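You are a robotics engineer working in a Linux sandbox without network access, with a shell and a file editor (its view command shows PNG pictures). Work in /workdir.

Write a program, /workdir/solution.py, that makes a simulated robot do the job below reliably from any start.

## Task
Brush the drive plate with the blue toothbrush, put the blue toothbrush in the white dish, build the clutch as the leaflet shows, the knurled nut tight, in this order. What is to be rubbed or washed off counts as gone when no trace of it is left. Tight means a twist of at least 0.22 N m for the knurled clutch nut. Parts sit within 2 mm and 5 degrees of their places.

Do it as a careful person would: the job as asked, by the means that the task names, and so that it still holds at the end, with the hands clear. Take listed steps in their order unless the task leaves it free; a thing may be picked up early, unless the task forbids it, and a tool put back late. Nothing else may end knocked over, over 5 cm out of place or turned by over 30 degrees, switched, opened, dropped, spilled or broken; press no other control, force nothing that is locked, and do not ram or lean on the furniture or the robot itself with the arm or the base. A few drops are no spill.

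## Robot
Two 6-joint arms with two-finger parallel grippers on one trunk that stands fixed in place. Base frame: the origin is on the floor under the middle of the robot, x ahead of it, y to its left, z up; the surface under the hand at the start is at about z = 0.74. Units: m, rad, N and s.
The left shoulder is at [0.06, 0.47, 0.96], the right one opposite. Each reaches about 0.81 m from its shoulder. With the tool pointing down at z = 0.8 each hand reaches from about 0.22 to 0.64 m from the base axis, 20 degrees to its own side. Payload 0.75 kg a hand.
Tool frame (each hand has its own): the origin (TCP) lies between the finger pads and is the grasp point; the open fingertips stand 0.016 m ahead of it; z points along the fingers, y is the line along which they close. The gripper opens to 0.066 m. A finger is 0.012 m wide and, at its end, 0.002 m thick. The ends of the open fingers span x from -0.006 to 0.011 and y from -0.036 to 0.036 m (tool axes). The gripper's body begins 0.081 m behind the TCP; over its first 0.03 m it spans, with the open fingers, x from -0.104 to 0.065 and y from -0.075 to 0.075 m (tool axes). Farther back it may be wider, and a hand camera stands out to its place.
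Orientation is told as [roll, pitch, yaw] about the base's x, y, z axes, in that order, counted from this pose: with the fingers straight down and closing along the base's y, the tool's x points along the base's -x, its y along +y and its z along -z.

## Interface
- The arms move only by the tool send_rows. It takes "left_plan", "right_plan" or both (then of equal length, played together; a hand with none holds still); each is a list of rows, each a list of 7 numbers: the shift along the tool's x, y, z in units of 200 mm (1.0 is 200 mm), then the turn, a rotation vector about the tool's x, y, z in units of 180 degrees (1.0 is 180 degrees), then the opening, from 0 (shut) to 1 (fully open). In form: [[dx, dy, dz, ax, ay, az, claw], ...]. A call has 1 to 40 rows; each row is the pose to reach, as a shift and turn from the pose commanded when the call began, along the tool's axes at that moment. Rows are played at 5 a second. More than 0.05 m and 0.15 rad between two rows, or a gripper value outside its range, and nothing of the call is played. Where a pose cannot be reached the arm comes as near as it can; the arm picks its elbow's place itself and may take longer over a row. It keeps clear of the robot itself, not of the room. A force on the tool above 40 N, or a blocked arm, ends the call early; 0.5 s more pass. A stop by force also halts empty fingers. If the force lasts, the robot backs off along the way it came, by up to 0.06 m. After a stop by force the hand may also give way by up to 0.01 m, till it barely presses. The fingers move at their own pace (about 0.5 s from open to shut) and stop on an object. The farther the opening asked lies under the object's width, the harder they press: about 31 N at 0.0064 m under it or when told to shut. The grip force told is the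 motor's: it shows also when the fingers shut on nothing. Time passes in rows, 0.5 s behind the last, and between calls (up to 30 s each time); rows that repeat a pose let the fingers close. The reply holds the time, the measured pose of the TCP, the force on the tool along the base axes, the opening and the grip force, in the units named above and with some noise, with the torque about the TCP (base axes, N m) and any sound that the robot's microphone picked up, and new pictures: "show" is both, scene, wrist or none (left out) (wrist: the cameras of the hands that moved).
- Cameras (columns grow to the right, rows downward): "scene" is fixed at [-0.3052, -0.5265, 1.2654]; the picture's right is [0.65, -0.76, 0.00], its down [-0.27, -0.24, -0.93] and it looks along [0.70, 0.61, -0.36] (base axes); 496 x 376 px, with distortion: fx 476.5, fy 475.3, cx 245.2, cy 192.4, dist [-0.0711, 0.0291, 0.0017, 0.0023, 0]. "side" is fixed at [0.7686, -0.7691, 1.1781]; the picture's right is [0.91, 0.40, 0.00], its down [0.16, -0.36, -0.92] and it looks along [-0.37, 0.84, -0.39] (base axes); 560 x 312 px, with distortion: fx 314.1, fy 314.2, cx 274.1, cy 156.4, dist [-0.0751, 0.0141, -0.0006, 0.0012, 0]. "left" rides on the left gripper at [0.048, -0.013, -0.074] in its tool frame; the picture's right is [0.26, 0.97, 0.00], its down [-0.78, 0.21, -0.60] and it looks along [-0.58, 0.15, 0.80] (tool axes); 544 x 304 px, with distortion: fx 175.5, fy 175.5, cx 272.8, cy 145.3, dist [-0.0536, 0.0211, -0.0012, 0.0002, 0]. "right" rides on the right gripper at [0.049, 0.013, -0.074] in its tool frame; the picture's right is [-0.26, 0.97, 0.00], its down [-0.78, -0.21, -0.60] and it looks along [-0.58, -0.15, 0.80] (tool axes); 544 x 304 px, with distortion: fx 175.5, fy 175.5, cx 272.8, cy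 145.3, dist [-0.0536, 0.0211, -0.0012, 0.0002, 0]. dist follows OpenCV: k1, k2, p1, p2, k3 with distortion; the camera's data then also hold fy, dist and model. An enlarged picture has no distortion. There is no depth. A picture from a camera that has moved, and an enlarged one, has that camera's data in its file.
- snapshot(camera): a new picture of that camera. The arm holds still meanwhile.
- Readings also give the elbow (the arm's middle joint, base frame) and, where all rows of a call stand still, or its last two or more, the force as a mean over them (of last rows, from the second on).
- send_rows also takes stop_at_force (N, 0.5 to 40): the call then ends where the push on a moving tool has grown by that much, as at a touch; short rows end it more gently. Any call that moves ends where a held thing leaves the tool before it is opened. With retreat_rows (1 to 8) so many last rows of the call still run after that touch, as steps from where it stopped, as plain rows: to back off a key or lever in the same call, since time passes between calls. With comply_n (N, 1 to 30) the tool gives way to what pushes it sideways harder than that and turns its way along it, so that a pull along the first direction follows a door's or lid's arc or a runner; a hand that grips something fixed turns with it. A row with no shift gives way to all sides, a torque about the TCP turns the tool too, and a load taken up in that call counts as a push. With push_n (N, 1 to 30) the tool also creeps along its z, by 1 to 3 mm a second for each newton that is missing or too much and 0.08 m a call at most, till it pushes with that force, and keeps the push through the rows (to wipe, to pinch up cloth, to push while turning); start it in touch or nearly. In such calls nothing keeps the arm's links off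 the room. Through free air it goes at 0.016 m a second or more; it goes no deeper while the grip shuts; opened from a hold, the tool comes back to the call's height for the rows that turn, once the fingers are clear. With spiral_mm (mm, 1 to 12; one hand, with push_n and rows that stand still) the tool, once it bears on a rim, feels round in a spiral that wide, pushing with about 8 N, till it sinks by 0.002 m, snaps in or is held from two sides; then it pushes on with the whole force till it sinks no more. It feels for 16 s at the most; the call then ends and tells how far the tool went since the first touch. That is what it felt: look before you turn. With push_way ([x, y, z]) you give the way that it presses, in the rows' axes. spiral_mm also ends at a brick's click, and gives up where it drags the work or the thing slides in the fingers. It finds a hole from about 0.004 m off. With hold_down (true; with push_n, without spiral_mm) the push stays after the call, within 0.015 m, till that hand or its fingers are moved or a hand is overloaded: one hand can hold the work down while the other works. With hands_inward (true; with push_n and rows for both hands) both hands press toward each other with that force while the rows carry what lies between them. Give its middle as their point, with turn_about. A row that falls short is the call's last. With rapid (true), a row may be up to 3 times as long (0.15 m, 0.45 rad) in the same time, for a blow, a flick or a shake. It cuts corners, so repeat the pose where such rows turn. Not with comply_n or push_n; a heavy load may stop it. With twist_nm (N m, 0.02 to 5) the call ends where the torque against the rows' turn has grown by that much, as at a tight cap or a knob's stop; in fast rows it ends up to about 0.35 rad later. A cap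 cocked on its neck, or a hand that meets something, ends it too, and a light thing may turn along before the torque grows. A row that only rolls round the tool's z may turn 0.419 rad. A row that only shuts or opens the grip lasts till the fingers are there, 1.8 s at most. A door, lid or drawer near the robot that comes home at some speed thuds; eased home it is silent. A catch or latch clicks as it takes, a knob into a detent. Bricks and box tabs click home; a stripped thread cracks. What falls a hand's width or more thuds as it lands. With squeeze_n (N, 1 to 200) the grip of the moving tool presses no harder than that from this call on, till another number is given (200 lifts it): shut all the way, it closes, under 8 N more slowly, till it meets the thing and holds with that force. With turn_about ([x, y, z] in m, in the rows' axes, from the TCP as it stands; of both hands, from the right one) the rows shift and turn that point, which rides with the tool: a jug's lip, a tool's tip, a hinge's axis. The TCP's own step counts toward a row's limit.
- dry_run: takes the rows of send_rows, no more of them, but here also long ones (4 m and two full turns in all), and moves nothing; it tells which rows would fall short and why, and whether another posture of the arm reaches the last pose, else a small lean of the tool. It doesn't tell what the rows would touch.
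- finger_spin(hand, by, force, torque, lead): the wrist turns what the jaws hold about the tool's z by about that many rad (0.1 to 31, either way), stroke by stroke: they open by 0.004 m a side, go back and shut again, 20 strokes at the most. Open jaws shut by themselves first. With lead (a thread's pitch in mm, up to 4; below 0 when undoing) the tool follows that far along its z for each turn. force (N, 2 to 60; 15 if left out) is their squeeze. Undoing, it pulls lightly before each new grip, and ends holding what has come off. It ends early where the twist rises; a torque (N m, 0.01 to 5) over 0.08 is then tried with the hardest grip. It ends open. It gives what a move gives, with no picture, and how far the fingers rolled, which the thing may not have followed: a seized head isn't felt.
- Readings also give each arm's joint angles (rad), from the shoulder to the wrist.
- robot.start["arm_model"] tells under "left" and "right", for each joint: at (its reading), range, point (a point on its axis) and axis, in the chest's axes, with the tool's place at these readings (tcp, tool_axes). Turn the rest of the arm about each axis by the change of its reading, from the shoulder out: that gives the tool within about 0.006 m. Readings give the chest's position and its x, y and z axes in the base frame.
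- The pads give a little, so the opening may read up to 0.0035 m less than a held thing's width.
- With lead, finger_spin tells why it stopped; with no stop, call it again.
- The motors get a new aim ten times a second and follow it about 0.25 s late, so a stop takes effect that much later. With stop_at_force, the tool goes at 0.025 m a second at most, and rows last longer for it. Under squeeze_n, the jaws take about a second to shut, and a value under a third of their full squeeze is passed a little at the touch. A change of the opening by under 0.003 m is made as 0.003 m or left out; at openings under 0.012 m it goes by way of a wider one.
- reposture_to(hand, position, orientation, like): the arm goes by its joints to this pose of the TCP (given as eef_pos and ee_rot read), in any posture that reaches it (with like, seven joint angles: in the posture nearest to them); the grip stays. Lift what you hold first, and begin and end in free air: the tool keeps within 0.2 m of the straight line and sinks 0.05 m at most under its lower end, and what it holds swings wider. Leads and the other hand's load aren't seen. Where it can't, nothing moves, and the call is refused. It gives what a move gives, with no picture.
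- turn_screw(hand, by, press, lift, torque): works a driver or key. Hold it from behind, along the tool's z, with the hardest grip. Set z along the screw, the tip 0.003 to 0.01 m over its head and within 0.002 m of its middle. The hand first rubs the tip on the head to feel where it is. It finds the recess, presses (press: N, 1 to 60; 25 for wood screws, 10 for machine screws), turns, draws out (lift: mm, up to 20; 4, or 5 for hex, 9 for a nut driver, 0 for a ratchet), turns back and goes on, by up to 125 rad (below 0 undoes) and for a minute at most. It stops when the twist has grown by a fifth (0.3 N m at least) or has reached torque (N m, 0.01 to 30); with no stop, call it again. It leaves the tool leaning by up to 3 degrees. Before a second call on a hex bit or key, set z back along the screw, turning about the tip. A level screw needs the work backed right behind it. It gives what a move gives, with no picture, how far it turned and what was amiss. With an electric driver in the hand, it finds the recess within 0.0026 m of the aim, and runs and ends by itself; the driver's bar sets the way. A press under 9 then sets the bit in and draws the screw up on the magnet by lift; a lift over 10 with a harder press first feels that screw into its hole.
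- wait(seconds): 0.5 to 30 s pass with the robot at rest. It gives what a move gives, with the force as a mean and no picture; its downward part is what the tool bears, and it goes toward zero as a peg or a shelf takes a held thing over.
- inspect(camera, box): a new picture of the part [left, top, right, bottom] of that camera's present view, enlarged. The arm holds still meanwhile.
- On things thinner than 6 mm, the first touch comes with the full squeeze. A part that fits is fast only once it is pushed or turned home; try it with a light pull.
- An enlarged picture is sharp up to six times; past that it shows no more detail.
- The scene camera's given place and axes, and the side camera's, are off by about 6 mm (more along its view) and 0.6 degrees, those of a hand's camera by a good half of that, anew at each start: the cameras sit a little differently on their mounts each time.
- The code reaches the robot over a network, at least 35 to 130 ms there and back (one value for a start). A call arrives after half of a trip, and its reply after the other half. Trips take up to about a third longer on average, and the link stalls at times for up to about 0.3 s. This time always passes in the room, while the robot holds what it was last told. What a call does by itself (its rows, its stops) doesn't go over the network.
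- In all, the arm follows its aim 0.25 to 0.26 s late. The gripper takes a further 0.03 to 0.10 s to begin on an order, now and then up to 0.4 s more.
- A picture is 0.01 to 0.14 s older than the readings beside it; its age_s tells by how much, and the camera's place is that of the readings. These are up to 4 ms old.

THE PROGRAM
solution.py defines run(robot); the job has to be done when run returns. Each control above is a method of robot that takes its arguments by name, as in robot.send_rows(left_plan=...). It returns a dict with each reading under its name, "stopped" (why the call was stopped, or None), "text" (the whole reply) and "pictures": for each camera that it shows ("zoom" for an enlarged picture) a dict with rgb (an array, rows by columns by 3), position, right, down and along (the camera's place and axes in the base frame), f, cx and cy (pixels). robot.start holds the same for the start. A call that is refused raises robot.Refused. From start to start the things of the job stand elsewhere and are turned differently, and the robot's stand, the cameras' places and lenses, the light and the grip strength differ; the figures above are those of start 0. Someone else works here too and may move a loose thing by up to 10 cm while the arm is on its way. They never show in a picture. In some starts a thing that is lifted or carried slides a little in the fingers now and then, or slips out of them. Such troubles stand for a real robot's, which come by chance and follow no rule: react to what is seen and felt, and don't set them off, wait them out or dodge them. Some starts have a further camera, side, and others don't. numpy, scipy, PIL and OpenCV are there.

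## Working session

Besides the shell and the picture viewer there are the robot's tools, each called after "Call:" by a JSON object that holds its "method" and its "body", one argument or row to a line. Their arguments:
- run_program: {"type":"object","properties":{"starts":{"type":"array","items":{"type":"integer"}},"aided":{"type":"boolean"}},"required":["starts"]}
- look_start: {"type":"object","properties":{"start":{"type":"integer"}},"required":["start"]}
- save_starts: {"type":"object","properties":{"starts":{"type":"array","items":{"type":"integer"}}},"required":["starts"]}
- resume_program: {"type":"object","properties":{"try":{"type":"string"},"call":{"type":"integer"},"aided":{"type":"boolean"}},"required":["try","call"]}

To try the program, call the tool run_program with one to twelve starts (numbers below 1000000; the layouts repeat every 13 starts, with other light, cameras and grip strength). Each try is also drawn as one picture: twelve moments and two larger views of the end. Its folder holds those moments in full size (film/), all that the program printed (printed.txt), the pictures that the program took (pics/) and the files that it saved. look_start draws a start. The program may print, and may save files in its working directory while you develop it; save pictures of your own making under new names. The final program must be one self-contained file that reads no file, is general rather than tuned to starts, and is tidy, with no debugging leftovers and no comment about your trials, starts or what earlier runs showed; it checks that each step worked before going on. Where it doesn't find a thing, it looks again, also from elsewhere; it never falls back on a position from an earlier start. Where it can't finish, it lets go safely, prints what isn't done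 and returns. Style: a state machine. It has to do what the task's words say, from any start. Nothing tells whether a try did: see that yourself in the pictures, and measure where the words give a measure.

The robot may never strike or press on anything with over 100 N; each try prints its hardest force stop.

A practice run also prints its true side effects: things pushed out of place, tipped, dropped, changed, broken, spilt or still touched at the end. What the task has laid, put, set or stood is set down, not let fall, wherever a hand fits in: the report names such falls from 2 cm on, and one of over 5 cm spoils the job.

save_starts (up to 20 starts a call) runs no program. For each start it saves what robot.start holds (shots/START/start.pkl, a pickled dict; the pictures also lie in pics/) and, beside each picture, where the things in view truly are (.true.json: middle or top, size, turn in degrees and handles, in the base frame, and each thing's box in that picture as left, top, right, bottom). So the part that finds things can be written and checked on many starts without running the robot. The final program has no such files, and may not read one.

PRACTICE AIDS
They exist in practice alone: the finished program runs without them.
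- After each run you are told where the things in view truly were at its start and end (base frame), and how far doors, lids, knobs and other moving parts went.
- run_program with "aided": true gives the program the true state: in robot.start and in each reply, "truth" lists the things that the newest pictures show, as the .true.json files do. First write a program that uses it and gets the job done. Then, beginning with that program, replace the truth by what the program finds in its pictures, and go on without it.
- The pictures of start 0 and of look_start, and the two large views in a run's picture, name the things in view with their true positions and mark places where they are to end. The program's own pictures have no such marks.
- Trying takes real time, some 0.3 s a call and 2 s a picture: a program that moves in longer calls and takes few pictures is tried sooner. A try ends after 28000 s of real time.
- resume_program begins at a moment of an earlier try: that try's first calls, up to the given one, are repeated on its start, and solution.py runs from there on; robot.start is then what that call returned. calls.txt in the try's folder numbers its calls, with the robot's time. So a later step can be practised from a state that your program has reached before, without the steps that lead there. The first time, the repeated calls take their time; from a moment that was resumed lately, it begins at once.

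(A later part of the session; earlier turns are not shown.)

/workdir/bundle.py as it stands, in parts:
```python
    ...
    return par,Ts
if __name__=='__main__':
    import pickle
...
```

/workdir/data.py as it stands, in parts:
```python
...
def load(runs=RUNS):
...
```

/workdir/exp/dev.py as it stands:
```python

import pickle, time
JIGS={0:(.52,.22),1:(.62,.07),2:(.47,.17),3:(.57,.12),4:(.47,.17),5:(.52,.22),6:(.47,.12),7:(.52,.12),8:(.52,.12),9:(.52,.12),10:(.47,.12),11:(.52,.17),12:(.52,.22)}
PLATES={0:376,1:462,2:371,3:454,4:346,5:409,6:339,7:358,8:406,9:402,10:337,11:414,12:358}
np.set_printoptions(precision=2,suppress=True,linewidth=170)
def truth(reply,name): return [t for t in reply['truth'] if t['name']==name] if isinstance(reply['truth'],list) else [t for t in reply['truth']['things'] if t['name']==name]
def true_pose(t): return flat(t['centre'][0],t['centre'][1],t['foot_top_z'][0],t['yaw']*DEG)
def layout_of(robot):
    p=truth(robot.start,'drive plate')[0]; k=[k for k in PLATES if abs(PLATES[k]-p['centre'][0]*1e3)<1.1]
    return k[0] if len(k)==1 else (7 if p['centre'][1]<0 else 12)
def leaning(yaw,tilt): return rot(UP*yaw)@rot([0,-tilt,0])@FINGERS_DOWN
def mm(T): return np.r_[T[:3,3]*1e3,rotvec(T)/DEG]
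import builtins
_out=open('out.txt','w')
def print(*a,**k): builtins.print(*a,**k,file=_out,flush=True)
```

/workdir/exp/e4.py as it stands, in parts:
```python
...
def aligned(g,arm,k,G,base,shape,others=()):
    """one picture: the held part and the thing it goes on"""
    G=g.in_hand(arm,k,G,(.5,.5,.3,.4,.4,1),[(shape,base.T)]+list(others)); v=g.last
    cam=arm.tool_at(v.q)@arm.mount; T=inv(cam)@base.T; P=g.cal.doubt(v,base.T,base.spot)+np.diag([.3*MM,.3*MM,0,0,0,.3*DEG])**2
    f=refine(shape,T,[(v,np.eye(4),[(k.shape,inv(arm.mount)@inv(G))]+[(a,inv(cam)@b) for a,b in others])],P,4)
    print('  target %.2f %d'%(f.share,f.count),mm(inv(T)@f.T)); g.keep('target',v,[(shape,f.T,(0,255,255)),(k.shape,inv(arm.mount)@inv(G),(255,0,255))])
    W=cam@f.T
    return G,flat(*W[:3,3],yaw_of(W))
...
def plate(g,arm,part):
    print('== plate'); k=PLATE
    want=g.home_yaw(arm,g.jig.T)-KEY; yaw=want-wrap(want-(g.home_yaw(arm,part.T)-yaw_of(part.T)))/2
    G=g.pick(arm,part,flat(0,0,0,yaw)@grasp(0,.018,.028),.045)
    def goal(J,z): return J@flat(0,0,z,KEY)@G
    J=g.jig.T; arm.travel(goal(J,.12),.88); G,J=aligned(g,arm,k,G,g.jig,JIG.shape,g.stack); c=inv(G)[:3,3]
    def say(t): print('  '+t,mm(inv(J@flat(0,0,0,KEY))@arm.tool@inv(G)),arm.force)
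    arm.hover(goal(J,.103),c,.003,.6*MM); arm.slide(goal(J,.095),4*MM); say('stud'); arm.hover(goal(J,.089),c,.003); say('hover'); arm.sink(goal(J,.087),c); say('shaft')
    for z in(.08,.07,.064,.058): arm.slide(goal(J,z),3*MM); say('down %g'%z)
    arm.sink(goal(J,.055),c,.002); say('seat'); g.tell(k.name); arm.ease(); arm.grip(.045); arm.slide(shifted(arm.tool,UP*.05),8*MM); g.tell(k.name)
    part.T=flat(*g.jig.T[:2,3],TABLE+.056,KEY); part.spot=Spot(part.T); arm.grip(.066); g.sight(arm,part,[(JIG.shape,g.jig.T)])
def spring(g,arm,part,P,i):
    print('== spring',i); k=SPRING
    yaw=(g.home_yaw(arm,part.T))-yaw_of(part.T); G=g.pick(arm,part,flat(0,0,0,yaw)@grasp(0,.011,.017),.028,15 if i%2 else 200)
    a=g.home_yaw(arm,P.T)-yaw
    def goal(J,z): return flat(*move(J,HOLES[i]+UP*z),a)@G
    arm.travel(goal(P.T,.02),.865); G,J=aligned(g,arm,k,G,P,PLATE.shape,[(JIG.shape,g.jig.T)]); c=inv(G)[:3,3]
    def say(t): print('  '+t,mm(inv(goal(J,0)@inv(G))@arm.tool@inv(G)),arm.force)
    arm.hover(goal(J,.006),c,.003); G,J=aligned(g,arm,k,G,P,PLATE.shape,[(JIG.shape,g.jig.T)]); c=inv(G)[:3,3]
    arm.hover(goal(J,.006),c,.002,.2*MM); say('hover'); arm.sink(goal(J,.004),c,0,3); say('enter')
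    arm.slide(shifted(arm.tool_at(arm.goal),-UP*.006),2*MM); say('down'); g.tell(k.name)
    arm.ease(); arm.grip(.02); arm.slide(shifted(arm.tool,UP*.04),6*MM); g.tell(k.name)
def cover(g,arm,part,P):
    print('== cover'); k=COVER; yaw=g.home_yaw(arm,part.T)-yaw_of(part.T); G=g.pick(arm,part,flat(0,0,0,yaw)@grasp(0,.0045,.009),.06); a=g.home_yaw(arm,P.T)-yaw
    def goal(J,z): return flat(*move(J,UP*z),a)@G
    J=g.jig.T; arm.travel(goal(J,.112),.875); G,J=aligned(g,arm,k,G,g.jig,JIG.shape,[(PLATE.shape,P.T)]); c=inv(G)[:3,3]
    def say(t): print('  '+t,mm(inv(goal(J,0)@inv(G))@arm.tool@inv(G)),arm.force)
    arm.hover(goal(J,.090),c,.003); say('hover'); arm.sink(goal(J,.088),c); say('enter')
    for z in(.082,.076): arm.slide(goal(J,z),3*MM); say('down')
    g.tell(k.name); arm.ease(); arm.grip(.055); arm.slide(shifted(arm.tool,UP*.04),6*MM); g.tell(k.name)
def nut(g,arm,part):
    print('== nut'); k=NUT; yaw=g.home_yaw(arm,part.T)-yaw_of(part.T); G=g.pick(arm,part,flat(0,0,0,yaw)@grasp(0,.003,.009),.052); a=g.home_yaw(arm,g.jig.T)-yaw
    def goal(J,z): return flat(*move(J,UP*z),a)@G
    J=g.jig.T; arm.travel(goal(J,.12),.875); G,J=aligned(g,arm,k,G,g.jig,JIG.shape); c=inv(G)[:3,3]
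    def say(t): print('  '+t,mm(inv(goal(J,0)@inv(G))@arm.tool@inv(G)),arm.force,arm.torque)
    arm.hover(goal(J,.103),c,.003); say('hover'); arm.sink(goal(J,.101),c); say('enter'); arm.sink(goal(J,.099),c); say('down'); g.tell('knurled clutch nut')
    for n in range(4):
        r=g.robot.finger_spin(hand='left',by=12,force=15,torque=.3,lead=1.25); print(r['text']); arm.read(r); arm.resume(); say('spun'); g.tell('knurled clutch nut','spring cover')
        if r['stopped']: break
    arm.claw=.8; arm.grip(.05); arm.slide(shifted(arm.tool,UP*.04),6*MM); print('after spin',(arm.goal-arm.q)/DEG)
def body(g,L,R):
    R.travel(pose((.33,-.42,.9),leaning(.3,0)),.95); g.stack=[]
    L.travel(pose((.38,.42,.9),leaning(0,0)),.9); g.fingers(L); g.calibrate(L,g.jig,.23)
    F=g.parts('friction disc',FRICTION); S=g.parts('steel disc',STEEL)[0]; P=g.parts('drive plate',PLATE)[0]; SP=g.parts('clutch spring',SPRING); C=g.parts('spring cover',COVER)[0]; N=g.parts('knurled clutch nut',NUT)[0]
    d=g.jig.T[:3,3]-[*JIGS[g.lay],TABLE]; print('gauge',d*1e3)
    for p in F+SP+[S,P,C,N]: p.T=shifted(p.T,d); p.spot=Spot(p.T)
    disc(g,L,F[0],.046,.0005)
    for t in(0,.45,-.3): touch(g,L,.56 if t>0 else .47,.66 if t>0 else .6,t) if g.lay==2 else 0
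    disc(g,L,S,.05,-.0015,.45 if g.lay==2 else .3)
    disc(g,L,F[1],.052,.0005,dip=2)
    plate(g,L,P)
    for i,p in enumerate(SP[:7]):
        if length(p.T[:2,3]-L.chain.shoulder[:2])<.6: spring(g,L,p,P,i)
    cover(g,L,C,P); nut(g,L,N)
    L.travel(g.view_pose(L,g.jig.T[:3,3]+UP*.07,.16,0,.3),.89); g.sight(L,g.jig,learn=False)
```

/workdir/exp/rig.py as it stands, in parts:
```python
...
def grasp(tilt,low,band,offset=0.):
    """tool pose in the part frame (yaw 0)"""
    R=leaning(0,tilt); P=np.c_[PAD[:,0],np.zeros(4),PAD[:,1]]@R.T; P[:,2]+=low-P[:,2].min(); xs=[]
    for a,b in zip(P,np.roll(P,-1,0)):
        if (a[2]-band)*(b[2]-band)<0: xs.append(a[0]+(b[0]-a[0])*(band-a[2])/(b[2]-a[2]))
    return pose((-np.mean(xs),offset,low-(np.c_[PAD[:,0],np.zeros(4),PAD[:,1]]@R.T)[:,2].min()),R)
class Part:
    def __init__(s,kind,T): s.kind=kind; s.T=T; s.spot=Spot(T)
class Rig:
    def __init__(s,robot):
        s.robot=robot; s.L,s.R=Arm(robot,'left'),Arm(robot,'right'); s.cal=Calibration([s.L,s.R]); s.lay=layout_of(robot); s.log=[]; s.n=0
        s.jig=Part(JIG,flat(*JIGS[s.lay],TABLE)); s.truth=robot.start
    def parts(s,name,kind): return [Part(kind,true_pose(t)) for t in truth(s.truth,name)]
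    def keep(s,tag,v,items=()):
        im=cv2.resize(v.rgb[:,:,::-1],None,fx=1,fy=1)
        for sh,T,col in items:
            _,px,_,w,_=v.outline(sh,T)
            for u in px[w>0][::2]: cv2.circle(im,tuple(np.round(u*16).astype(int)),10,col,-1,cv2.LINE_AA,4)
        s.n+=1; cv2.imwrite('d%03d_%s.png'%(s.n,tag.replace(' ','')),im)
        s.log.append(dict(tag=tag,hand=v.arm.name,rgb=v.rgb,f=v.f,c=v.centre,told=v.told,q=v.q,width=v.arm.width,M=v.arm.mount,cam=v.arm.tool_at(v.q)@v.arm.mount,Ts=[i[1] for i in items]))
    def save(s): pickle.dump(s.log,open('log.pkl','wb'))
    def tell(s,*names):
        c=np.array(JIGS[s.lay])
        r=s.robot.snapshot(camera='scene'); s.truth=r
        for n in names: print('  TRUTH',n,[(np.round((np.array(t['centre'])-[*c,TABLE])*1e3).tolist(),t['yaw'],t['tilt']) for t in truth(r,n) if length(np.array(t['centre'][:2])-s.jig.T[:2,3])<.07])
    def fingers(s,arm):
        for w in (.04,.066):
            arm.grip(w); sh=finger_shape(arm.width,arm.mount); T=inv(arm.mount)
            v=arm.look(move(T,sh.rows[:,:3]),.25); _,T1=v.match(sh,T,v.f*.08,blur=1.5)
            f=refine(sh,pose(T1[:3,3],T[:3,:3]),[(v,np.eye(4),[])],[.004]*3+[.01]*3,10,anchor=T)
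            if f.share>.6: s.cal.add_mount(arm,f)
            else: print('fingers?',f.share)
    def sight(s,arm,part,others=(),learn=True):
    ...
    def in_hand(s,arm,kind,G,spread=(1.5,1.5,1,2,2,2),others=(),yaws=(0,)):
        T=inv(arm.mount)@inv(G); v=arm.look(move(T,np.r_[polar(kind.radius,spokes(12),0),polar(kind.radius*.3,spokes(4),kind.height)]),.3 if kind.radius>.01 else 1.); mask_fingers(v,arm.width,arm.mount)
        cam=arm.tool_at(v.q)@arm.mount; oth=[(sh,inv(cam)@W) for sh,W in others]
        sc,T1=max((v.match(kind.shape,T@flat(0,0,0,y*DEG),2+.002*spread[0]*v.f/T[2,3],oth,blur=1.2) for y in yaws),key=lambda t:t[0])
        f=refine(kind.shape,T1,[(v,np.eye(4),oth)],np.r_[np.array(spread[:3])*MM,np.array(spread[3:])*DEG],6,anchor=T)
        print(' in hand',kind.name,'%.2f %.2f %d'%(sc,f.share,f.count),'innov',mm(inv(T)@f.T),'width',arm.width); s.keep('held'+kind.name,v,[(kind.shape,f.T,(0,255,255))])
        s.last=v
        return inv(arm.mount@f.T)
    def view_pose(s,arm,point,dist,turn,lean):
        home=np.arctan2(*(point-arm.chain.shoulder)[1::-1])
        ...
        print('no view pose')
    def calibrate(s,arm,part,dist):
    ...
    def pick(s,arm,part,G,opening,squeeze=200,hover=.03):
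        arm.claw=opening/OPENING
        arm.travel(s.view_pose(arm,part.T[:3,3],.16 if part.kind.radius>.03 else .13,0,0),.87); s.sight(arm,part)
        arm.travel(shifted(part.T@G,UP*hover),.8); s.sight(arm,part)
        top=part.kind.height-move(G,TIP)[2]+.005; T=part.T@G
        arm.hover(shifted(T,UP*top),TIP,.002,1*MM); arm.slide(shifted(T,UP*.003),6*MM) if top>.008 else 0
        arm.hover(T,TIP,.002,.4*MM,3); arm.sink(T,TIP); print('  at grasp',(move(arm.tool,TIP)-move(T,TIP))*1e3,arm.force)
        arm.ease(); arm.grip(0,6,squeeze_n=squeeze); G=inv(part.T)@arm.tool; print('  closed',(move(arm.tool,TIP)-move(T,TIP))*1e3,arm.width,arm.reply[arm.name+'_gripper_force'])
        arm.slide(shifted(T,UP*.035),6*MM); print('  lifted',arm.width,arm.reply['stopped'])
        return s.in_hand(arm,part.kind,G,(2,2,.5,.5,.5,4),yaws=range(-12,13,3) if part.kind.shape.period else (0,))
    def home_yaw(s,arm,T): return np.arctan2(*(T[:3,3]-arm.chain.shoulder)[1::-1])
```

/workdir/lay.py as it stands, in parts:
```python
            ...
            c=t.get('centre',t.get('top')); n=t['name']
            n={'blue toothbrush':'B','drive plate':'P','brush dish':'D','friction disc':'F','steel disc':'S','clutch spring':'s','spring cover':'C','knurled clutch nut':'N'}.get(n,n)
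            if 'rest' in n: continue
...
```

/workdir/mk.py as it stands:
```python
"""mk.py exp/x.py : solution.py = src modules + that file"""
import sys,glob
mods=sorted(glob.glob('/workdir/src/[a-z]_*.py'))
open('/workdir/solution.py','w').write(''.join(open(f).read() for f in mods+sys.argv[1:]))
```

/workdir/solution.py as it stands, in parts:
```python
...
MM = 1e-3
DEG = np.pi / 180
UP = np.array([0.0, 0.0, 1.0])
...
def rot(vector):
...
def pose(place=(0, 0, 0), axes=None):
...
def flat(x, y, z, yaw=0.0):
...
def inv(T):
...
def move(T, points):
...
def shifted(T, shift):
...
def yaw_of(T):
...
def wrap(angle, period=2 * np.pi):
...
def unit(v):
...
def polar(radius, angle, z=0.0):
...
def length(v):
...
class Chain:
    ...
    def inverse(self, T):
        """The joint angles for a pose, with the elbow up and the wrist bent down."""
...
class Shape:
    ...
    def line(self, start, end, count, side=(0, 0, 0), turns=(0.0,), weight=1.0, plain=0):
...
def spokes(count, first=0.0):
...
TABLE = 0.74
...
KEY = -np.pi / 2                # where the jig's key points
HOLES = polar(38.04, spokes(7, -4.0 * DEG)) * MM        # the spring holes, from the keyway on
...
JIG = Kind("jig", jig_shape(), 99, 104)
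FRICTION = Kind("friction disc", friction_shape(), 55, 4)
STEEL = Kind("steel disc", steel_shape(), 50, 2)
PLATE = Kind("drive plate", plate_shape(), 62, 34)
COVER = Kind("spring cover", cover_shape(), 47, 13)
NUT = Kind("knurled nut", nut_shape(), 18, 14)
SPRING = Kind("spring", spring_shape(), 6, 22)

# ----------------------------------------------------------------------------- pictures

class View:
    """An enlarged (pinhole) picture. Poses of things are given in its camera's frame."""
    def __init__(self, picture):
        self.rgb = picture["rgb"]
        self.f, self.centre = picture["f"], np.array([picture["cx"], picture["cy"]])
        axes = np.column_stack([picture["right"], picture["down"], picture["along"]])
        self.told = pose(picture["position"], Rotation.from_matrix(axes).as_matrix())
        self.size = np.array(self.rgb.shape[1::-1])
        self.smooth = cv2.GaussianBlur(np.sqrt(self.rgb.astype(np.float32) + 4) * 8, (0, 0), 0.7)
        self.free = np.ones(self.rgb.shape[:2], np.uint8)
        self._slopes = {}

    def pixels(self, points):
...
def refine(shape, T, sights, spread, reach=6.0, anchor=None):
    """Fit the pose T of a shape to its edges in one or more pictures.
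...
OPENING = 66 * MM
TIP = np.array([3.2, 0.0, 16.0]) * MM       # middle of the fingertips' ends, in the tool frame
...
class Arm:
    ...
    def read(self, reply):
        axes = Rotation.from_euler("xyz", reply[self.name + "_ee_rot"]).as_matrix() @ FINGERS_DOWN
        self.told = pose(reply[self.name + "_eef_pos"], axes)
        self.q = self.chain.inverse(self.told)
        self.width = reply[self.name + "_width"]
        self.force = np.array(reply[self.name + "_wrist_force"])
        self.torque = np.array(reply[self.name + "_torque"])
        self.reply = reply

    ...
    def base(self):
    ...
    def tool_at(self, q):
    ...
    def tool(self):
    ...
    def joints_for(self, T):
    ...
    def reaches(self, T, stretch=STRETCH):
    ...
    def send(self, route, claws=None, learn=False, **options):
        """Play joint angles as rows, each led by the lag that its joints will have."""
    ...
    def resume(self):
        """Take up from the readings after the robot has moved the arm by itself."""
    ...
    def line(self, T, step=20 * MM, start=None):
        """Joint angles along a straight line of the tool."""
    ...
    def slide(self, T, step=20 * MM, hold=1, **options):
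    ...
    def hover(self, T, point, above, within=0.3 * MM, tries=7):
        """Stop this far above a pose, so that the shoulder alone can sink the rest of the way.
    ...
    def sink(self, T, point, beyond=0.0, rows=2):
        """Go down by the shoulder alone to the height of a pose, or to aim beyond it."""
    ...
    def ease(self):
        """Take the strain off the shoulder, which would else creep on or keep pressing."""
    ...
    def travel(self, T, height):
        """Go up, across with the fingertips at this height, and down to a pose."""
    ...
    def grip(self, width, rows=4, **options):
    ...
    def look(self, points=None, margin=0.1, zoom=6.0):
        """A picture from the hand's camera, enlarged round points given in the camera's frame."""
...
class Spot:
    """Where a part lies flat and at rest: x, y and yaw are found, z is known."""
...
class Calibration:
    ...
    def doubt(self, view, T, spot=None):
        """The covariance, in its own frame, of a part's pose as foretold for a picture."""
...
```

```bash
cd /workdir; python3 - <<'E'
s=open('exp/rig.py').read()
s=s.replace('''    def __init__(s,kind,T): s.kind=kind; s.T=T; s.spot=Spot(T)''','''    def __init__(s,kind,T,name=None): s.kind=kind; s.T=T; s.spot=Spot(T); s.name=name''')
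s=s.replace("Part(kind,true_pose(t)) for","Part(kind,true_pose(t),name) for")
s=s.replace("    def save(s): pickle.dump(s.log,open('log.pkl','wb'))","""    def save(s): pickle.dump(dict(log=s.log,errors={a.name:a.errors for a in(s.L,s.R)},start=s.robot.start,gauge=s.gauge),open('log.pkl','wb'))
    gauge=np.zeros(3)
    def now(s,name,cam='scene'): return truth(s.robot.snapshot(camera=cam),name)
    def refind(s,arm,part):
        ts=s.now(part.name,arm.name)
        if not ts: return False
        T=min((shifted(true_pose(t),s.gauge) for t in ts),key=lambda T:length(T[:2,3]-part.T[:2,3]))
        if length(T[:2,3]-part.T[:2,3])>.012: print('  MOVED',part.name,mm(part.T),mm(T)); part.T=T; part.spot=Spot(T); part.seen=0; return True
    def survey(s):
        for arm,p in((s.L,(.25,.52,1.05)),(s.R,(.25,-.2,1.05)),(s.L,(.27,.2,1.05))):
            arm.claw=1; arm.travel(pose(p,leaning(0,-.4)),1.0)
            for box in([0,0,544,304],[0,10,272,162],[136,10,408,162],[272,10,544,162]):
                r=s.robot.inspect(camera=arm.name,box=box); v=View(r['pictures']['zoom']); v.arm=arm; v.q=arm.chain.inverse(v.told@inv(arm.told_mount)); s.keep('survey',v); s.log[-1]['truth']=r['truth']""")
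s=s.replace("""        arm.travel(s.view_pose(arm,part.T[:3,3],.16 if part.kind.radius>.03 else .13,0,0),.87); s.sight(arm,part)
""","""        for _ in range(3):
            arm.travel(s.view_pose(arm,part.T[:3,3],.16 if part.kind.radius>.03 else .13,0,0),.87)
            if not s.refind(arm,part): break
        s.sight(arm,part); G=G() if callable(G) else G
""")
s=s.replace("""        arm.hover(shifted(T,UP*top),TIP,.002,1*MM); arm.slide(shifted(T,UP*.003),6*MM) if top>.008 else 0
        arm.hover(T,TIP,.002,.4*MM,3); arm.sink(T,TIP);""","""        arm.slide(shifted(T,UP*top),8*MM,learn=True); arm.slide(shifted(T,UP*.003),6*MM,learn=True)
        e=move(T,TIP)-move(arm.tool,TIP); print('  pre',e*1e3); arm.slide(shifted(arm.tool_at(arm.goal),e),3*MM);""")
open('exp/rig.py','w').write(s)
E
cat > exp/e6.py <<'E'


def run(robot):
    g=Rig(robot); L,R=g.L,g.R
    try:
        g.survey()
        (brushing if g.lay in(7,10,9,8) else body)(g,L,R)
    finally: g.save()
def aligned(g,arm,k,G,base,shape,others=(),wide=False):
    G=g.in_hand(arm,k,G,(3,3,.5,1,1,6) if wide else (.5,.5,.3,.4,.4,1),[(shape,base.T)]+list(others),range(-15,16,3) if wide else (0,)); v=g.last
    cam=arm.tool_at(v.q)@arm.mount; T=inv(cam)@base.T; P=g.cal.doubt(v,base.T,base.spot)+np.diag([.3*MM,.3*MM,0,0,0,.3*DEG])**2
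    f=refine(shape,T,[(v,np.eye(4),[(k.shape,inv(arm.mount)@inv(G))]+[(a,inv(cam)@b) for a,b in others])],P,4)
    print('  target %.2f %d'%(f.share,f.count),mm(inv(T)@f.T)); g.keep('target',v,[(shape,f.T,(0,255,255)),(k.shape,inv(arm.mount)@inv(G),(255,0,255))])
    W=cam@f.T
    return G,flat(*W[:3,3],yaw_of(W))
def disc(g,arm,part,level,low,tilt=0,dip=3):
    k=part.kind; mid=40.1*MM; print('==',k.name,'tilt',tilt,arm.reply['time'])
    def grasp_():
        yaw=g.home_yaw(arm,part.T)-yaw_of(part.T); first=np.pi/8 if k is FRICTION else np.pi/2
        yaw=yaw-wrap(yaw+np.pi/2-first,k.shape.period if k is FRICTION else np.pi)
        if k is FRICTION: yaw=yaw-wrap(yaw+np.pi/2,np.pi)+np.pi/8*np.sign(wrap(yaw+np.pi/2,np.pi))*0
        return flat(0,0,0,yaw)@grasp(tilt,low,max(low,0)/2+k.height/2,mid)
    def grasp_():
        yaw=g.home_yaw(arm,part.T)-yaw_of(part.T); first=np.pi/8 if k is FRICTION else np.pi/6
        yaw=yaw-wrap(yaw+np.pi/2-first,k.shape.period)
        return flat(0,0,0,yaw)@grasp(tilt,low,max(low,0)/2+k.height/2,mid)
    G=g.pick(arm,part,grasp_,.032); yaw=np.arctan2(-G[0,1],G[1,1])
    arm.travel(shifted(g.view_pose(arm,g.jig.T[:3,3]+UP*.15,.12,0,0),0),.88); G=g.in_hand(arm,k,G,(3,3,.5,1,1,6),(),range(-15,16,3)); yaw=np.arctan2(-G[0,1],G[1,1])
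    want=g.home_yaw(arm,g.jig.T)-yaw; a=want-wrap(want-KEY,k.shape.period)
    side=unit(np.r_[move(G,TIP)[:2],0])
    def goal(J,z,off=0.,dip=dip):
        p=side*.03
        return J@flat(0,0,z,a)@pose(p-side*off,rot(np.cross(side,UP)*dip*DEG))@pose(-p)@G
    arm.travel(goal(g.jig.T,.07),.865); G,J=aligned(g,arm,k,G,g.jig,JIG.shape,g.stack); c=inv(G)[:3,3]; top=.0555+.06*dip*DEG
    def say(t): print('  '+t,mm(inv(J@flat(0,0,0,a))@arm.tool@inv(G)),arm.force)
    print('  side',side)
    arm.hover(goal(J,top,.0012),c,.002,.5*MM); say('hover'); arm.slide(goal(J,.0555,.0012),2*MM); say('dipped')
    arm.slide(goal(J,.0550,-.0015),1*MM); say('pulled'); g.tell(k.name); arm.slide(goal(J,.053,-.0005),1*MM); say('down'); g.tell(k.name)
    arm.ease(); arm.grip(arm.width+.006); say('open'); g.tell(k.name); arm.slide(goal(J,.085),4*MM); g.tell(k.name)
    part.T=flat(*g.jig.T[:2,3],TABLE+level,a); part.spot=Spot(part.T); arm.grip(.066); g.sight(arm,part,[(JIG.shape,g.jig.T)],False); g.stack=[(k.shape,part.T)]
def plate(g,arm,part,level):
    print('== plate',arm.reply['time']); k=PLATE
    def grasp_():
        want=g.home_yaw(arm,g.jig.T)-KEY; yaw=want-wrap(want-(g.home_yaw(arm,part.T)-yaw_of(part.T)))/2
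        return flat(0,0,0,yaw)@grasp(0,.018,.028)
    G=g.pick(arm,part,grasp_,.045)
    def goal(J,z): return J@flat(0,0,z,KEY)@G
    J=g.jig.T; arm.travel(goal(J,.12),.88); G,J=aligned(g,arm,k,G,g.jig,JIG.shape,g.stack); c=inv(G)[:3,3]
    def say(t): print('  '+t,mm(inv(J@flat(0,0,0,KEY))@arm.tool@inv(G)),arm.force)
    arm.hover(goal(J,.103),c,.002,.6*MM); say('hover'); arm.slide(goal(J,.095),4*MM); say('stud')
    for z in(.09,.085,.08,.07,.064,.058): arm.slide(goal(J,z),3*MM); say('down %g'%z)
    arm.slide(goal(J,.053),3*MM); say('seat'); g.tell(k.name); arm.ease(); arm.grip(.045); arm.slide(shifted(arm.tool,UP*.05),8*MM); g.tell(k.name)
    part.T=flat(*g.jig.T[:2,3],TABLE+level,KEY); part.spot=Spot(part.T); part.seen=0; arm.grip(.066); g.sight(arm,part,[(JIG.shape,g.jig.T)])
def spring(g,arm,part,P,i,trials=()):
    print('== spring',i,arm.reply['time']); k=SPRING
    G=g.pick(arm,part,lambda:flat(0,0,0,g.home_yaw(arm,part.T)-yaw_of(part.T))@grasp(0,.011,.017),.028); yaw=np.arctan2(-G[0,1],G[1,1])
    home=g.home_yaw(arm,P.T); a=home-yaw; out=polar(1,home); acr=polar(1,home+np.pi/2)
    def goal(J,z,off=np.zeros(3),tilt=0): return pose(move(J,HOLES[i]+UP*z)+off,rot(-acr*tilt))@flat(0,0,0,a)@G
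    def say(t):
        e=((arm.tool@inv(G))[:3,3]-move(J,HOLES[i]))*1e3; print('  '+t,np.array([e@out,e@acr,e[2]]),arm.force,arm.reply['stopped'] or '')
    arm.travel(goal(P.T,.02),.865)
    for how,o1,o2 in list(trials)+[('wiggle',0,0)]:
        off=(out*o1+acr*o2)*MM; print(' trial',how,o1,o2)
        arm.slide(goal(P.T,.012),4*MM,learn=True); G,J=aligned(g,arm,k,G,P,PLATE.shape,[(JIG.shape,g.jig.T)]); c=inv(G)[:3,3]
        if how=='tilt':
            t=12*DEG; arm.slide(goal(J,.009,off-out*.002,t),3*MM,learn=True); say('tilted'); arm.slide(goal(J,.0055,off-out*.002,t),2*MM); say('dip')
            arm.slide(goal(J,.0045,off*.5+out*.0015,t),1*MM); say('slid'); arm.slide(goal(J,.003,out*.001,0),.6*MM); say('upright'); arm.slide(goal(J,-.001),2*MM); say('down'); continue
        arm.hover(goal(J,.006,off),c,.002); say('hover')
        if how=='spiral':
            arm.sink(goal(J,.0055,off),c); say('near'); t0=arm.reply['time']
            r=g.robot.send_rows(left_plan=[[0,0,0,0,0,0,0]]*3,push_n=3,spiral_mm=3); arm.read(r); print(r['text'][:700] if o2==0 else r['text'][-300:]); say('spiral %.1fs'%(r['time']-t0)); arm.resume()
            arm.slide(goal(J,.012),3*MM); print('   sync',(arm.goal-arm.q)/DEG); continue
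        arm.sink(goal(J,.0035,off),c,0,3); say('press')
        if how=='wiggle':
            T=arm.tool_at(arm.goal)
            for r in(1.,2.):
                if (arm.tool@inv(G))[2,3]-J[2,3]<.0045: break
                arm.send([arm.joints_for(shifted(T,polar(r*MM,b))) for b in spokes(8)]+[arm.joints_for(T)]); say('wiggle %g'%r)
        arm.slide(shifted(arm.tool_at(arm.goal),-UP*.003),2*MM); say('more')
    g.tell(k.name)
    arm.ease(); arm.grip(.02); arm.slide(shifted(arm.tool,UP*.04),6*MM); g.tell('clutch spring')
def cover(g,arm,part,P):
    print('== cover',arm.reply['time']); k=COVER; G=g.pick(arm,part,lambda:flat(0,0,0,g.home_yaw(arm,part.T)-yaw_of(part.T))@grasp(0,.0045,.009),.06); yaw=np.arctan2(-G[0,1],G[1,1]); a=g.home_yaw(arm,P.T)-yaw
    def goal(J,z): return flat(*move(J,UP*z),a)@G
    J=g.jig.T; arm.travel(goal(J,.112),.875); G,J=aligned(g,arm,k,G,g.jig,JIG.shape,[(PLATE.shape,P.T)]); c=inv(G)[:3,3]
    def say(t): print('  '+t,mm(inv(goal(J,0)@inv(G))@arm.tool@inv(G)),arm.force)
    arm.hover(goal(J,.090),c,.002); say('hover'); arm.sink(goal(J,.088),c); say('enter')
    for z in(.082,.076): arm.slide(goal(J,z),3*MM); say('down')
    g.tell(k.name); arm.ease(); arm.grip(.055); arm.slide(shifted(arm.tool,UP*.04),6*MM); g.tell(k.name)
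def nut(g,arm,part):
    print('== nut',arm.reply['time']); k=NUT; G=g.pick(arm,part,lambda:flat(0,0,0,g.home_yaw(arm,part.T)-yaw_of(part.T))@grasp(0,.003,.009),.052); yaw=np.arctan2(-G[0,1],G[1,1]); a=g.home_yaw(arm,g.jig.T)-yaw
    def goal(J,z,turn=0): return flat(*move(J,UP*z),a+turn)@G
    J=g.jig.T; arm.travel(goal(J,.12),.875); G,J=aligned(g,arm,k,G,g.jig,JIG.shape); c=inv(G)[:3,3]
    def say(t): print('  '+t,mm(inv(goal(J,0)@inv(G))@arm.tool@inv(G)),arm.force,arm.torque,arm.width,arm.reply['stopped'] or '',arm.reply['time'])
    arm.slide(goal(J,.11,2.4),learn=True); arm.hover(goal(J,.103,2.4),c,.002); say('hover'); arm.sink(goal(J,.101,2.4),c); say('enter')
    for z in(.097,.095): arm.slide(goal(J,z,2.4),2*MM); say('down')
    g.tell('knurled clutch nut'); tw=.12; done=False
    for n in range(12):
        z=(arm.tool@inv(G))[2,3]-J[2,3]
        for part_ in range(3):
            t0=2.4-1.6*part_; ok=arm.send([arm.joints_for(goal(J,z-.001-.0002*(2.4-t),t)) for t in np.linspace(t0,t0-1.6,9)[1:]],twist_nm=tw); say('turn %d %g'%(n,tw))
            if not ok: print(arm.reply['text'][:400]); break
        g.tell('knurled clutch nut','spring cover')
        if not ok:
            if tw>.55: break
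            tw+=.12
        z=(arm.tool@inv(G))[2,3]-J[2,3]; t1=yaw_of(arm.tool@inv(G))-a; t1=wrap(t1)
        arm.ease(); arm.grip(.048,3); arm.send([arm.joints_for(goal(J,z+.0005,t)) for t in np.linspace(t1,2.4,2+int((2.4-t1)/.35))[1:]]+[arm.joints_for(goal(J,z,2.4))]); arm.grip(0,4); say('regrip')
    arm.ease(); arm.grip(.05); arm.slide(shifted(arm.tool,UP*.04),6*MM); print('after spin',(arm.goal-arm.q)/DEG); g.tell('knurled clutch nut','spring cover','clutch spring')
def body(g,L,R):
    R.travel(pose((.33,-.42,.9),leaning(.3,0)),.95); g.stack=[]
    g.fingers(L); g.calibrate(L,g.jig,.23)
    F=g.parts('friction disc',FRICTION); S=g.parts('steel disc',STEEL)[0]; P=g.parts('drive plate',PLATE)[0]; SP=g.parts('clutch spring',SPRING); C=g.parts('spring cover',COVER)[0]; N=g.parts('knurled clutch nut',NUT)[0]
    d=g.gauge=g.jig.T[:3,3]-[*JIGS[g.lay],TABLE]; print('gauge',d*1e3)
    for p in F+SP+[S,P,C,N]: p.T=shifted(p.T,d); p.spot=Spot(p.T)
    if g.lay==2:
        disc(g,L,F[0],.046,.0005); disc(g,L,S,.05,-.0015,.45); disc(g,L,F[1],.052,.0005)
    plate(g,L,P,.056 if g.lay==2 else .055)
    T=[[('press',1,0),('press',0,1.5),('press',-2,0),('spiral',2,0),('spiral',0,-2.5)],[('wiggle',1.5,0),('wiggle',0,-2),('tilt',0,0),('tilt',1.5,1.5),('tilt',-1.5,-2)]] if g.lay!=2 else []
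    for i,p in enumerate(SP[:7]):
        spring(g,L,p,P,i,T[i] if i<len(T) else ())
    cover(g,L,C,P); nut(g,L,N)
    L.travel(g.view_pose(L,g.jig.T[:3,3]+UP*.07,.16,0,.3),.89); g.sight(L,g.jig,learn=False)
def views(g,arm,tag,T,half,poses,dist):
    for turn,lean in poses:
        arm.travel(g.view_pose(arm,T[:3,3],dist,turn,lean),.88); cam=arm.tool@arm.mount
        v=arm.look(move(inv(cam)@T,np.array([[a*half[0],b*half[1],0] for a in(-1,1) for b in(-1,1)])),.2); g.keep(tag,v)
def zoom(g,cam,T,r,tag):
    p=g.robot.start['pictures'].get(cam)
    if p is None: return
    v=View(p); px=v.pixels(move(inv(v.told),T[:3,3])); h=max(v.size[0]/12,r*v.f/length(T[:3,3]-v.told[:3,3])); hh=h*v.size[1]/v.size[0]
    box=[int(np.clip(x,0,m)) for x,m in zip((px[0]-h,px[1]-hh,px[0]+h,px[1]+hh),np.r_[v.size,v.size])]
    try: g.n+=1; cv2.imwrite('d%03d_%s.png'%(g.n,tag),g.robot.inspect(camera=cam,box=box)['pictures']['zoom']['rgb'][:,:,::-1])
    except Exception as e: print('zoom',e)
def brushing(g,L,R):
    L.travel(pose((.3,.5,.95),leaning(0,0)),1.); g.fingers(R); P=g.parts('drive plate',PLATE)[0]; T0=P.T
    for cam in('scene','side'): zoom(g,cam,T0,.08,'before')
    R.travel(g.view_pose(R,P.T[:3,3],.2,0,0),.88); g.refind(R,P); T0=P.T
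    g.calibrate(R,P,.17); d=g.gauge=P.T[:3,3]-T0[:3,3]; print('gauge',d*1e3,yaw_of(P.T)/DEG)
    def brush_pose(t): return flat(*(np.array(t['centre'])+d),t['yaw']*DEG)
    b=truth(g.truth,'blue toothbrush')[0]; B=brush_pose(b); ds=truth(g.truth,'brush dish')[0]; D=flat(*(np.array(ds['top'])+d),ds['yaw']*DEG+np.pi)
    views(g,R,'brush',B,(.1,.03),((0,0),(.9,.2),(-.7,.1),(0,.6)),.19); views(g,R,'dish',D,(.13,.06),((0,0),(.9,.2)),.24)
    t=[t for t in g.now('blue toothbrush','right')]; b=t[0] if t else b; B=brush_pose(b); print('brush',b)
    tilt=(20 if g.lay==7 else 0)*DEG; gx=.004 if g.lay==7 else -.03
    G=pose((gx,0,-.015))@grasp(tilt,.0125,.020); R.claw=.035/OPENING; T=B@G
    R.travel(shifted(T,UP*.03),.85); g.keep('overbrush',R.look(move(inv(R.tool@R.mount)@B,np.array([[-.05,-.03,0],[.1,.03,0]])))); R.slide(shifted(T,UP*.003),6*MM,learn=True)
    e=move(T,TIP)-move(R.tool,TIP); R.slide(shifted(R.tool_at(R.goal),e),3*MM); print('at grasp',(move(R.tool,TIP)-move(T,TIP))*1e3); R.ease(); R.grip(0,6); print('closed',R.width,g.now('blue toothbrush','right'))
    G=inv(B)@R.tool; R.slide(shifted(T,UP*.05),6*MM); print('lifted',R.width,g.now('blue toothbrush','right'),mm(R.tool@inv(G)))
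    def held(tag): g.keep(tag,R.look(move(inv(R.mount)@inv(G),np.array([[gx,-.03,0],[.1,.03,-.01]]))))
    held('heldbrush'); zoom(g,'scene',R.tool@inv(G),.13,'heldside')
    g.refind(R,P); HEAD=np.array([.072,0,-.0105]); home=g.home_yaw(R,P.T); C=P.T[:3,3].copy()
    def at(th,u,v,z): return flat(*C,home+th)@pose((u,v,z),rot([0,3*DEG,0]))@pose(-HEAD)@G
    def say(t,th):
        h=move(inv(flat(*C,home+th))@R.tool@inv(G),HEAD)*1e3; print('  '+t,h,R.force,R.torque,R.width,R.reply['stopped'] or '')
    first=True
    for th,vs in((0,(.05,.037,.025,-.025,-.037,-.05)),(50*DEG,(-.025,-.037,-.05)),(-50*DEG,(.025,.037,.05))):
        for v in vs:
            span=np.sqrt(.06**2-v*v)-.008; print('lane',th/DEG,v,R.reaches(at(th,span,v,.006)),R.reply['time'])
            R.travel(at(th,0,v,.016),.81)
            if first:
                for z in(.010,.008,.006,.004,.002,0,.004,.010): R.slide(at(th,0,v,z),2*MM,hold=2); say('probe %g'%z,th); print('   ',[(t['centre'],t['tilt']) for t in g.now('blue toothbrush','right')])
                held('probed')
            first=False; z=.0035
            R.slide(at(th,0,v,z),4*MM); say('down',th)
            route=[]; last=R.tool_at(R.goal)
            for u in(span,-span,span,-span,span,-span,0): route+=R.line(at(th,u,v,z),15*MM,last); last=at(th,u,v,z)
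            R.send(route); say('rubbed',th); R.slide(at(th,0,v,.02),6*MM)
            r=g.robot.snapshot(camera='right'); print('   ',[(t['centre'],t['yaw'],t['tilt']) for t in truth(r,'blue toothbrush')+truth(r,'drive plate')])
            for t in truth(r,'drive plate'): C=np.r_[t['centre'][:2],TABLE]+d
        R.travel(at(0,-.09,0,.06),.81); held('held'); g.keep('between',R.look(move(inv(R.tool@R.mount)@flat(*C),polar(.065,spokes(8)))))
    R.travel(at(0,-.03,0,.05),.81); R.slide(at(0,-.04,0,.016))
    for v in(0,.012,-.012):
        route=[]; last=R.tool_at(R.goal)
        for u in(-.04,-.055,-.04,-.055,-.04,-.055,-.04): route+=R.line(at(0,u,v,.0035),10*MM,last); last=at(0,u,v,.0035)
        R.send(route); say('near',0)
    R.slide(shifted(R.tool,UP*.04))
    t=g.now('blue toothbrush','right'); print(t,mm(R.tool@inv(G)))
    ds=(g.now('brush dish') or [ds])[0]; D=flat(*(np.array(ds['top'])+d),ds['yaw']*DEG+np.pi)
    def put(z): return D@pose((HEAD[0],0,z),rot([0,-3*DEG,0]))@pose(-HEAD)@G
    R.travel(put(.04),.83); R.slide(put(.001),6*MM); print('put',R.force,g.now('blue toothbrush','right')); R.ease(); R.grip(.03); R.slide(shifted(R.tool,UP*.06)); print(g.now('blue toothbrush','right'))
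    R.grip(.066); views(g,R,'dishafter',D,(.13,.06),((0,0),),.24)
    P.T=shifted(true_pose(g.now('drive plate')[0]),d); P.spot=Spot(P.T); P.seen=0; g.calibrate(R,P,.17)
    R.travel(pose((.25,-.2,1.05),leaning(0,-.4)),1.)
    for cam in('scene','side'): zoom(g,cam,T0,.08,'after')
E
python3 mk.py exp/dev.py exp/rig.py exp/e6.py; python3 -m pyflakes solution.py 2>/dev/null | head; python3 -c "import ast;ast.parse(open('solution.py').read())"
```

```text
(no output)
```

```bash
cd /workdir; cat > mock.py <<'E'
"""kinematic stand-in (blank pictures): python3 mock.py layout"""
import sys,pickle,json,os,copy,numpy as np,cv2
from scipy.spatial.transform import Rotation as Ro
FD=np.diag([-1.,1,-1])
class Refused(Exception): pass
class Mock:
    Refused=Refused
    def __init__(s,lay):
        s.start=pickle.load(open(f'/workdir/shots/{lay}/start.pkl','rb')); th={}
        for c in s.start['pictures']:
            for t in json.load(open(f'/workdir/shots/{lay}/pics/000_{c}.true.json'))['things']: th[(t['name'],str(t.get('centre')))]=t
        s.start['truth']=list(th.values()); s.r={k:v for k,v in s.start.items() if k!='pictures'}; s.T={}; s.M={}; s.calls=0; s.pics=0
        for h in('left','right'):
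            T=np.eye(4); T[:3,3]=s.r[h+'_eef_pos']; T[:3,:3]=Ro.from_euler('xyz',s.r[h+'_ee_rot']).as_matrix()@FD; s.T[h]=T
            p=s.start['pictures'][h]; C=np.eye(4); C[:3,3]=p['position']; C[:3,:3]=np.c_[p['right'],p['down'],p['along']]; s.M[h]=np.linalg.inv(T)@C
    def reply(s,**k):
        for h,T in s.T.items(): s.r[h+'_eef_pos']=T[:3,3].copy(); s.r[h+'_ee_rot']=Ro.from_matrix(T[:3,:3]@FD).as_euler('xyz')
        s.calls+=1; s.r['time']+=.15; return dict(s.r,**k)
    def send_rows(s,left_plan=None,right_plan=None,**o):
        for h,plan in(('left',left_plan),('right',right_plan)):
            if plan is None: continue
            assert 1<=len(plan)<=40; last=np.eye(4)
            for row in plan:
                D=np.eye(4); D[:3,3]=np.array(row[:3])*.2; D[:3,:3]=Ro.from_rotvec(np.array(row[3:6])*np.pi).as_matrix(); d=np.linalg.inv(last)@D; last=D
                rv=Ro.from_matrix(d[:3,:3]).as_rotvec(); a=np.linalg.norm(rv); t=np.linalg.norm(d[:3,3]); k=3 if o.get('rapid') else 1
                if t>.05*k or not 0<=row[6]<=1 or (a>.15*k and not(a<.419 and np.linalg.norm(rv[:2])<1e-3 and t<1e-3)): raise Refused('row %.3f %s'%(t,rv))
            s.T[h]=s.T[h]@last; s.r[h+'_width']=max(.011,row[6]*.066); n=len(plan)
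        s.r['time']+=.2*n+.5; return s.reply()
    def wait(s,seconds): s.r['time']+=seconds; return s.reply()
    def pic(s,cam,box=None):
        p=dict(s.start['pictures'][cam]); s.pics+=1
        if cam in s.T:
            C=s.T[cam]@s.M[cam]; p.update(position=C[:3,3],right=C[:3,0],down=C[:3,1],along=C[:3,2],rgb=np.full_like(p['rgb'],90))
        if box is not None:
            z=p['rgb'].shape[1]/(box[2]-box[0]); p.update(f=p['f']*z,cx=(p['cx']-box[0])*z,cy=(p['cy']-box[1])*z)
        return p
    def snapshot(s,camera): return s.reply(pictures={camera:s.pic(camera)})
    def inspect(s,camera,box): return s.reply(pictures={'zoom':s.pic(camera,box)})
if __name__=='__main__':
    src=open('/workdir/solution.py').read(); os.makedirs('/tmp/mock',exist_ok=True); os.chdir('/tmp/mock'); G={}; exec(compile(src,'/workdir/solution.py','exec'),G)
    m=Mock(int(sys.argv[1])); G['run'](m); print('time',m.r['time'],'calls',m.calls,'pics',m.pics)
E
for l in 0 2 7 10; do python3 mock.py $l 2>&1 | tail -5; done
```

```text
              ~~~~~~~~~~~~~~~~~~~~^^^^^^^^^^^^^^^^^^^^^^^^^^^^^^^^^^^^^^^^^^
  File "/workdir/mock.py", line 26, in send_rows
    if t>.05*k or not 0<=row[6]<=1 or (a>.15*k and not(a<.419 and np.linalg.norm(rv[:2])<1e-3 and t<1e-3)): raise Refused('row %.3f %s'%(t,rv))
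                                                                                                            ^^^^^^^^^^^^^^^^^^^^^^^^^^^^^^^^^^^
Refused: row 0.003 [ 0.  -0.   0.2]
              ~~~~~~~~~~~~~~~~~~~~^^^^^^^^^^^^^^^^^^^^^^^^^^^^^^^^^^^^^^^^^^
  File "/workdir/mock.py", line 26, in send_rows
    if t>.05*k or not 0<=row[6]<=1 or (a>.15*k and not(a<.419 and np.linalg.norm(rv[:2])<1e-3 and t<1e-3)): raise Refused('row %.3f %s'%(t,rv))
                                                                                                            ^^^^^^^^^^^^^^^^^^^^^^^^^^^^^^^^^^^
Refused: row 0.003 [ 0.  -0.   0.2]
time 407.19999999999953 calls 182 pics 75
time 394.74999999999943 calls 181 pics 75
```

```bash
cd /workdir; sed -i 's/np.linspace(t0,t0-1.6,9)\[1:\]/np.linspace(t0,t0-1.6,14)[1:]/; s/\[arm.joints_for(goal(J,z,2.4))\]); arm.grip(0,4)/[arm.joints_for(goal(J,z,2.4))],rapid=True); arm.grip(0,4)/; s/np.linspace(t1,2.4,2+int((2.4-t1)\/.35))/np.linspace(t1,2.4,2+int(abs(2.4-t1)\/.3))/' exp/e6.py; python3 mk.py exp/dev.py exp/rig.py exp/e6.py; for l in 0 2; do python3 mock.py $l 2>&1 | tail -3; done
```

```text
time 839.8499999999951 calls 451 pics 113
time 816.2499999999947 calls 465 pics 136
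```

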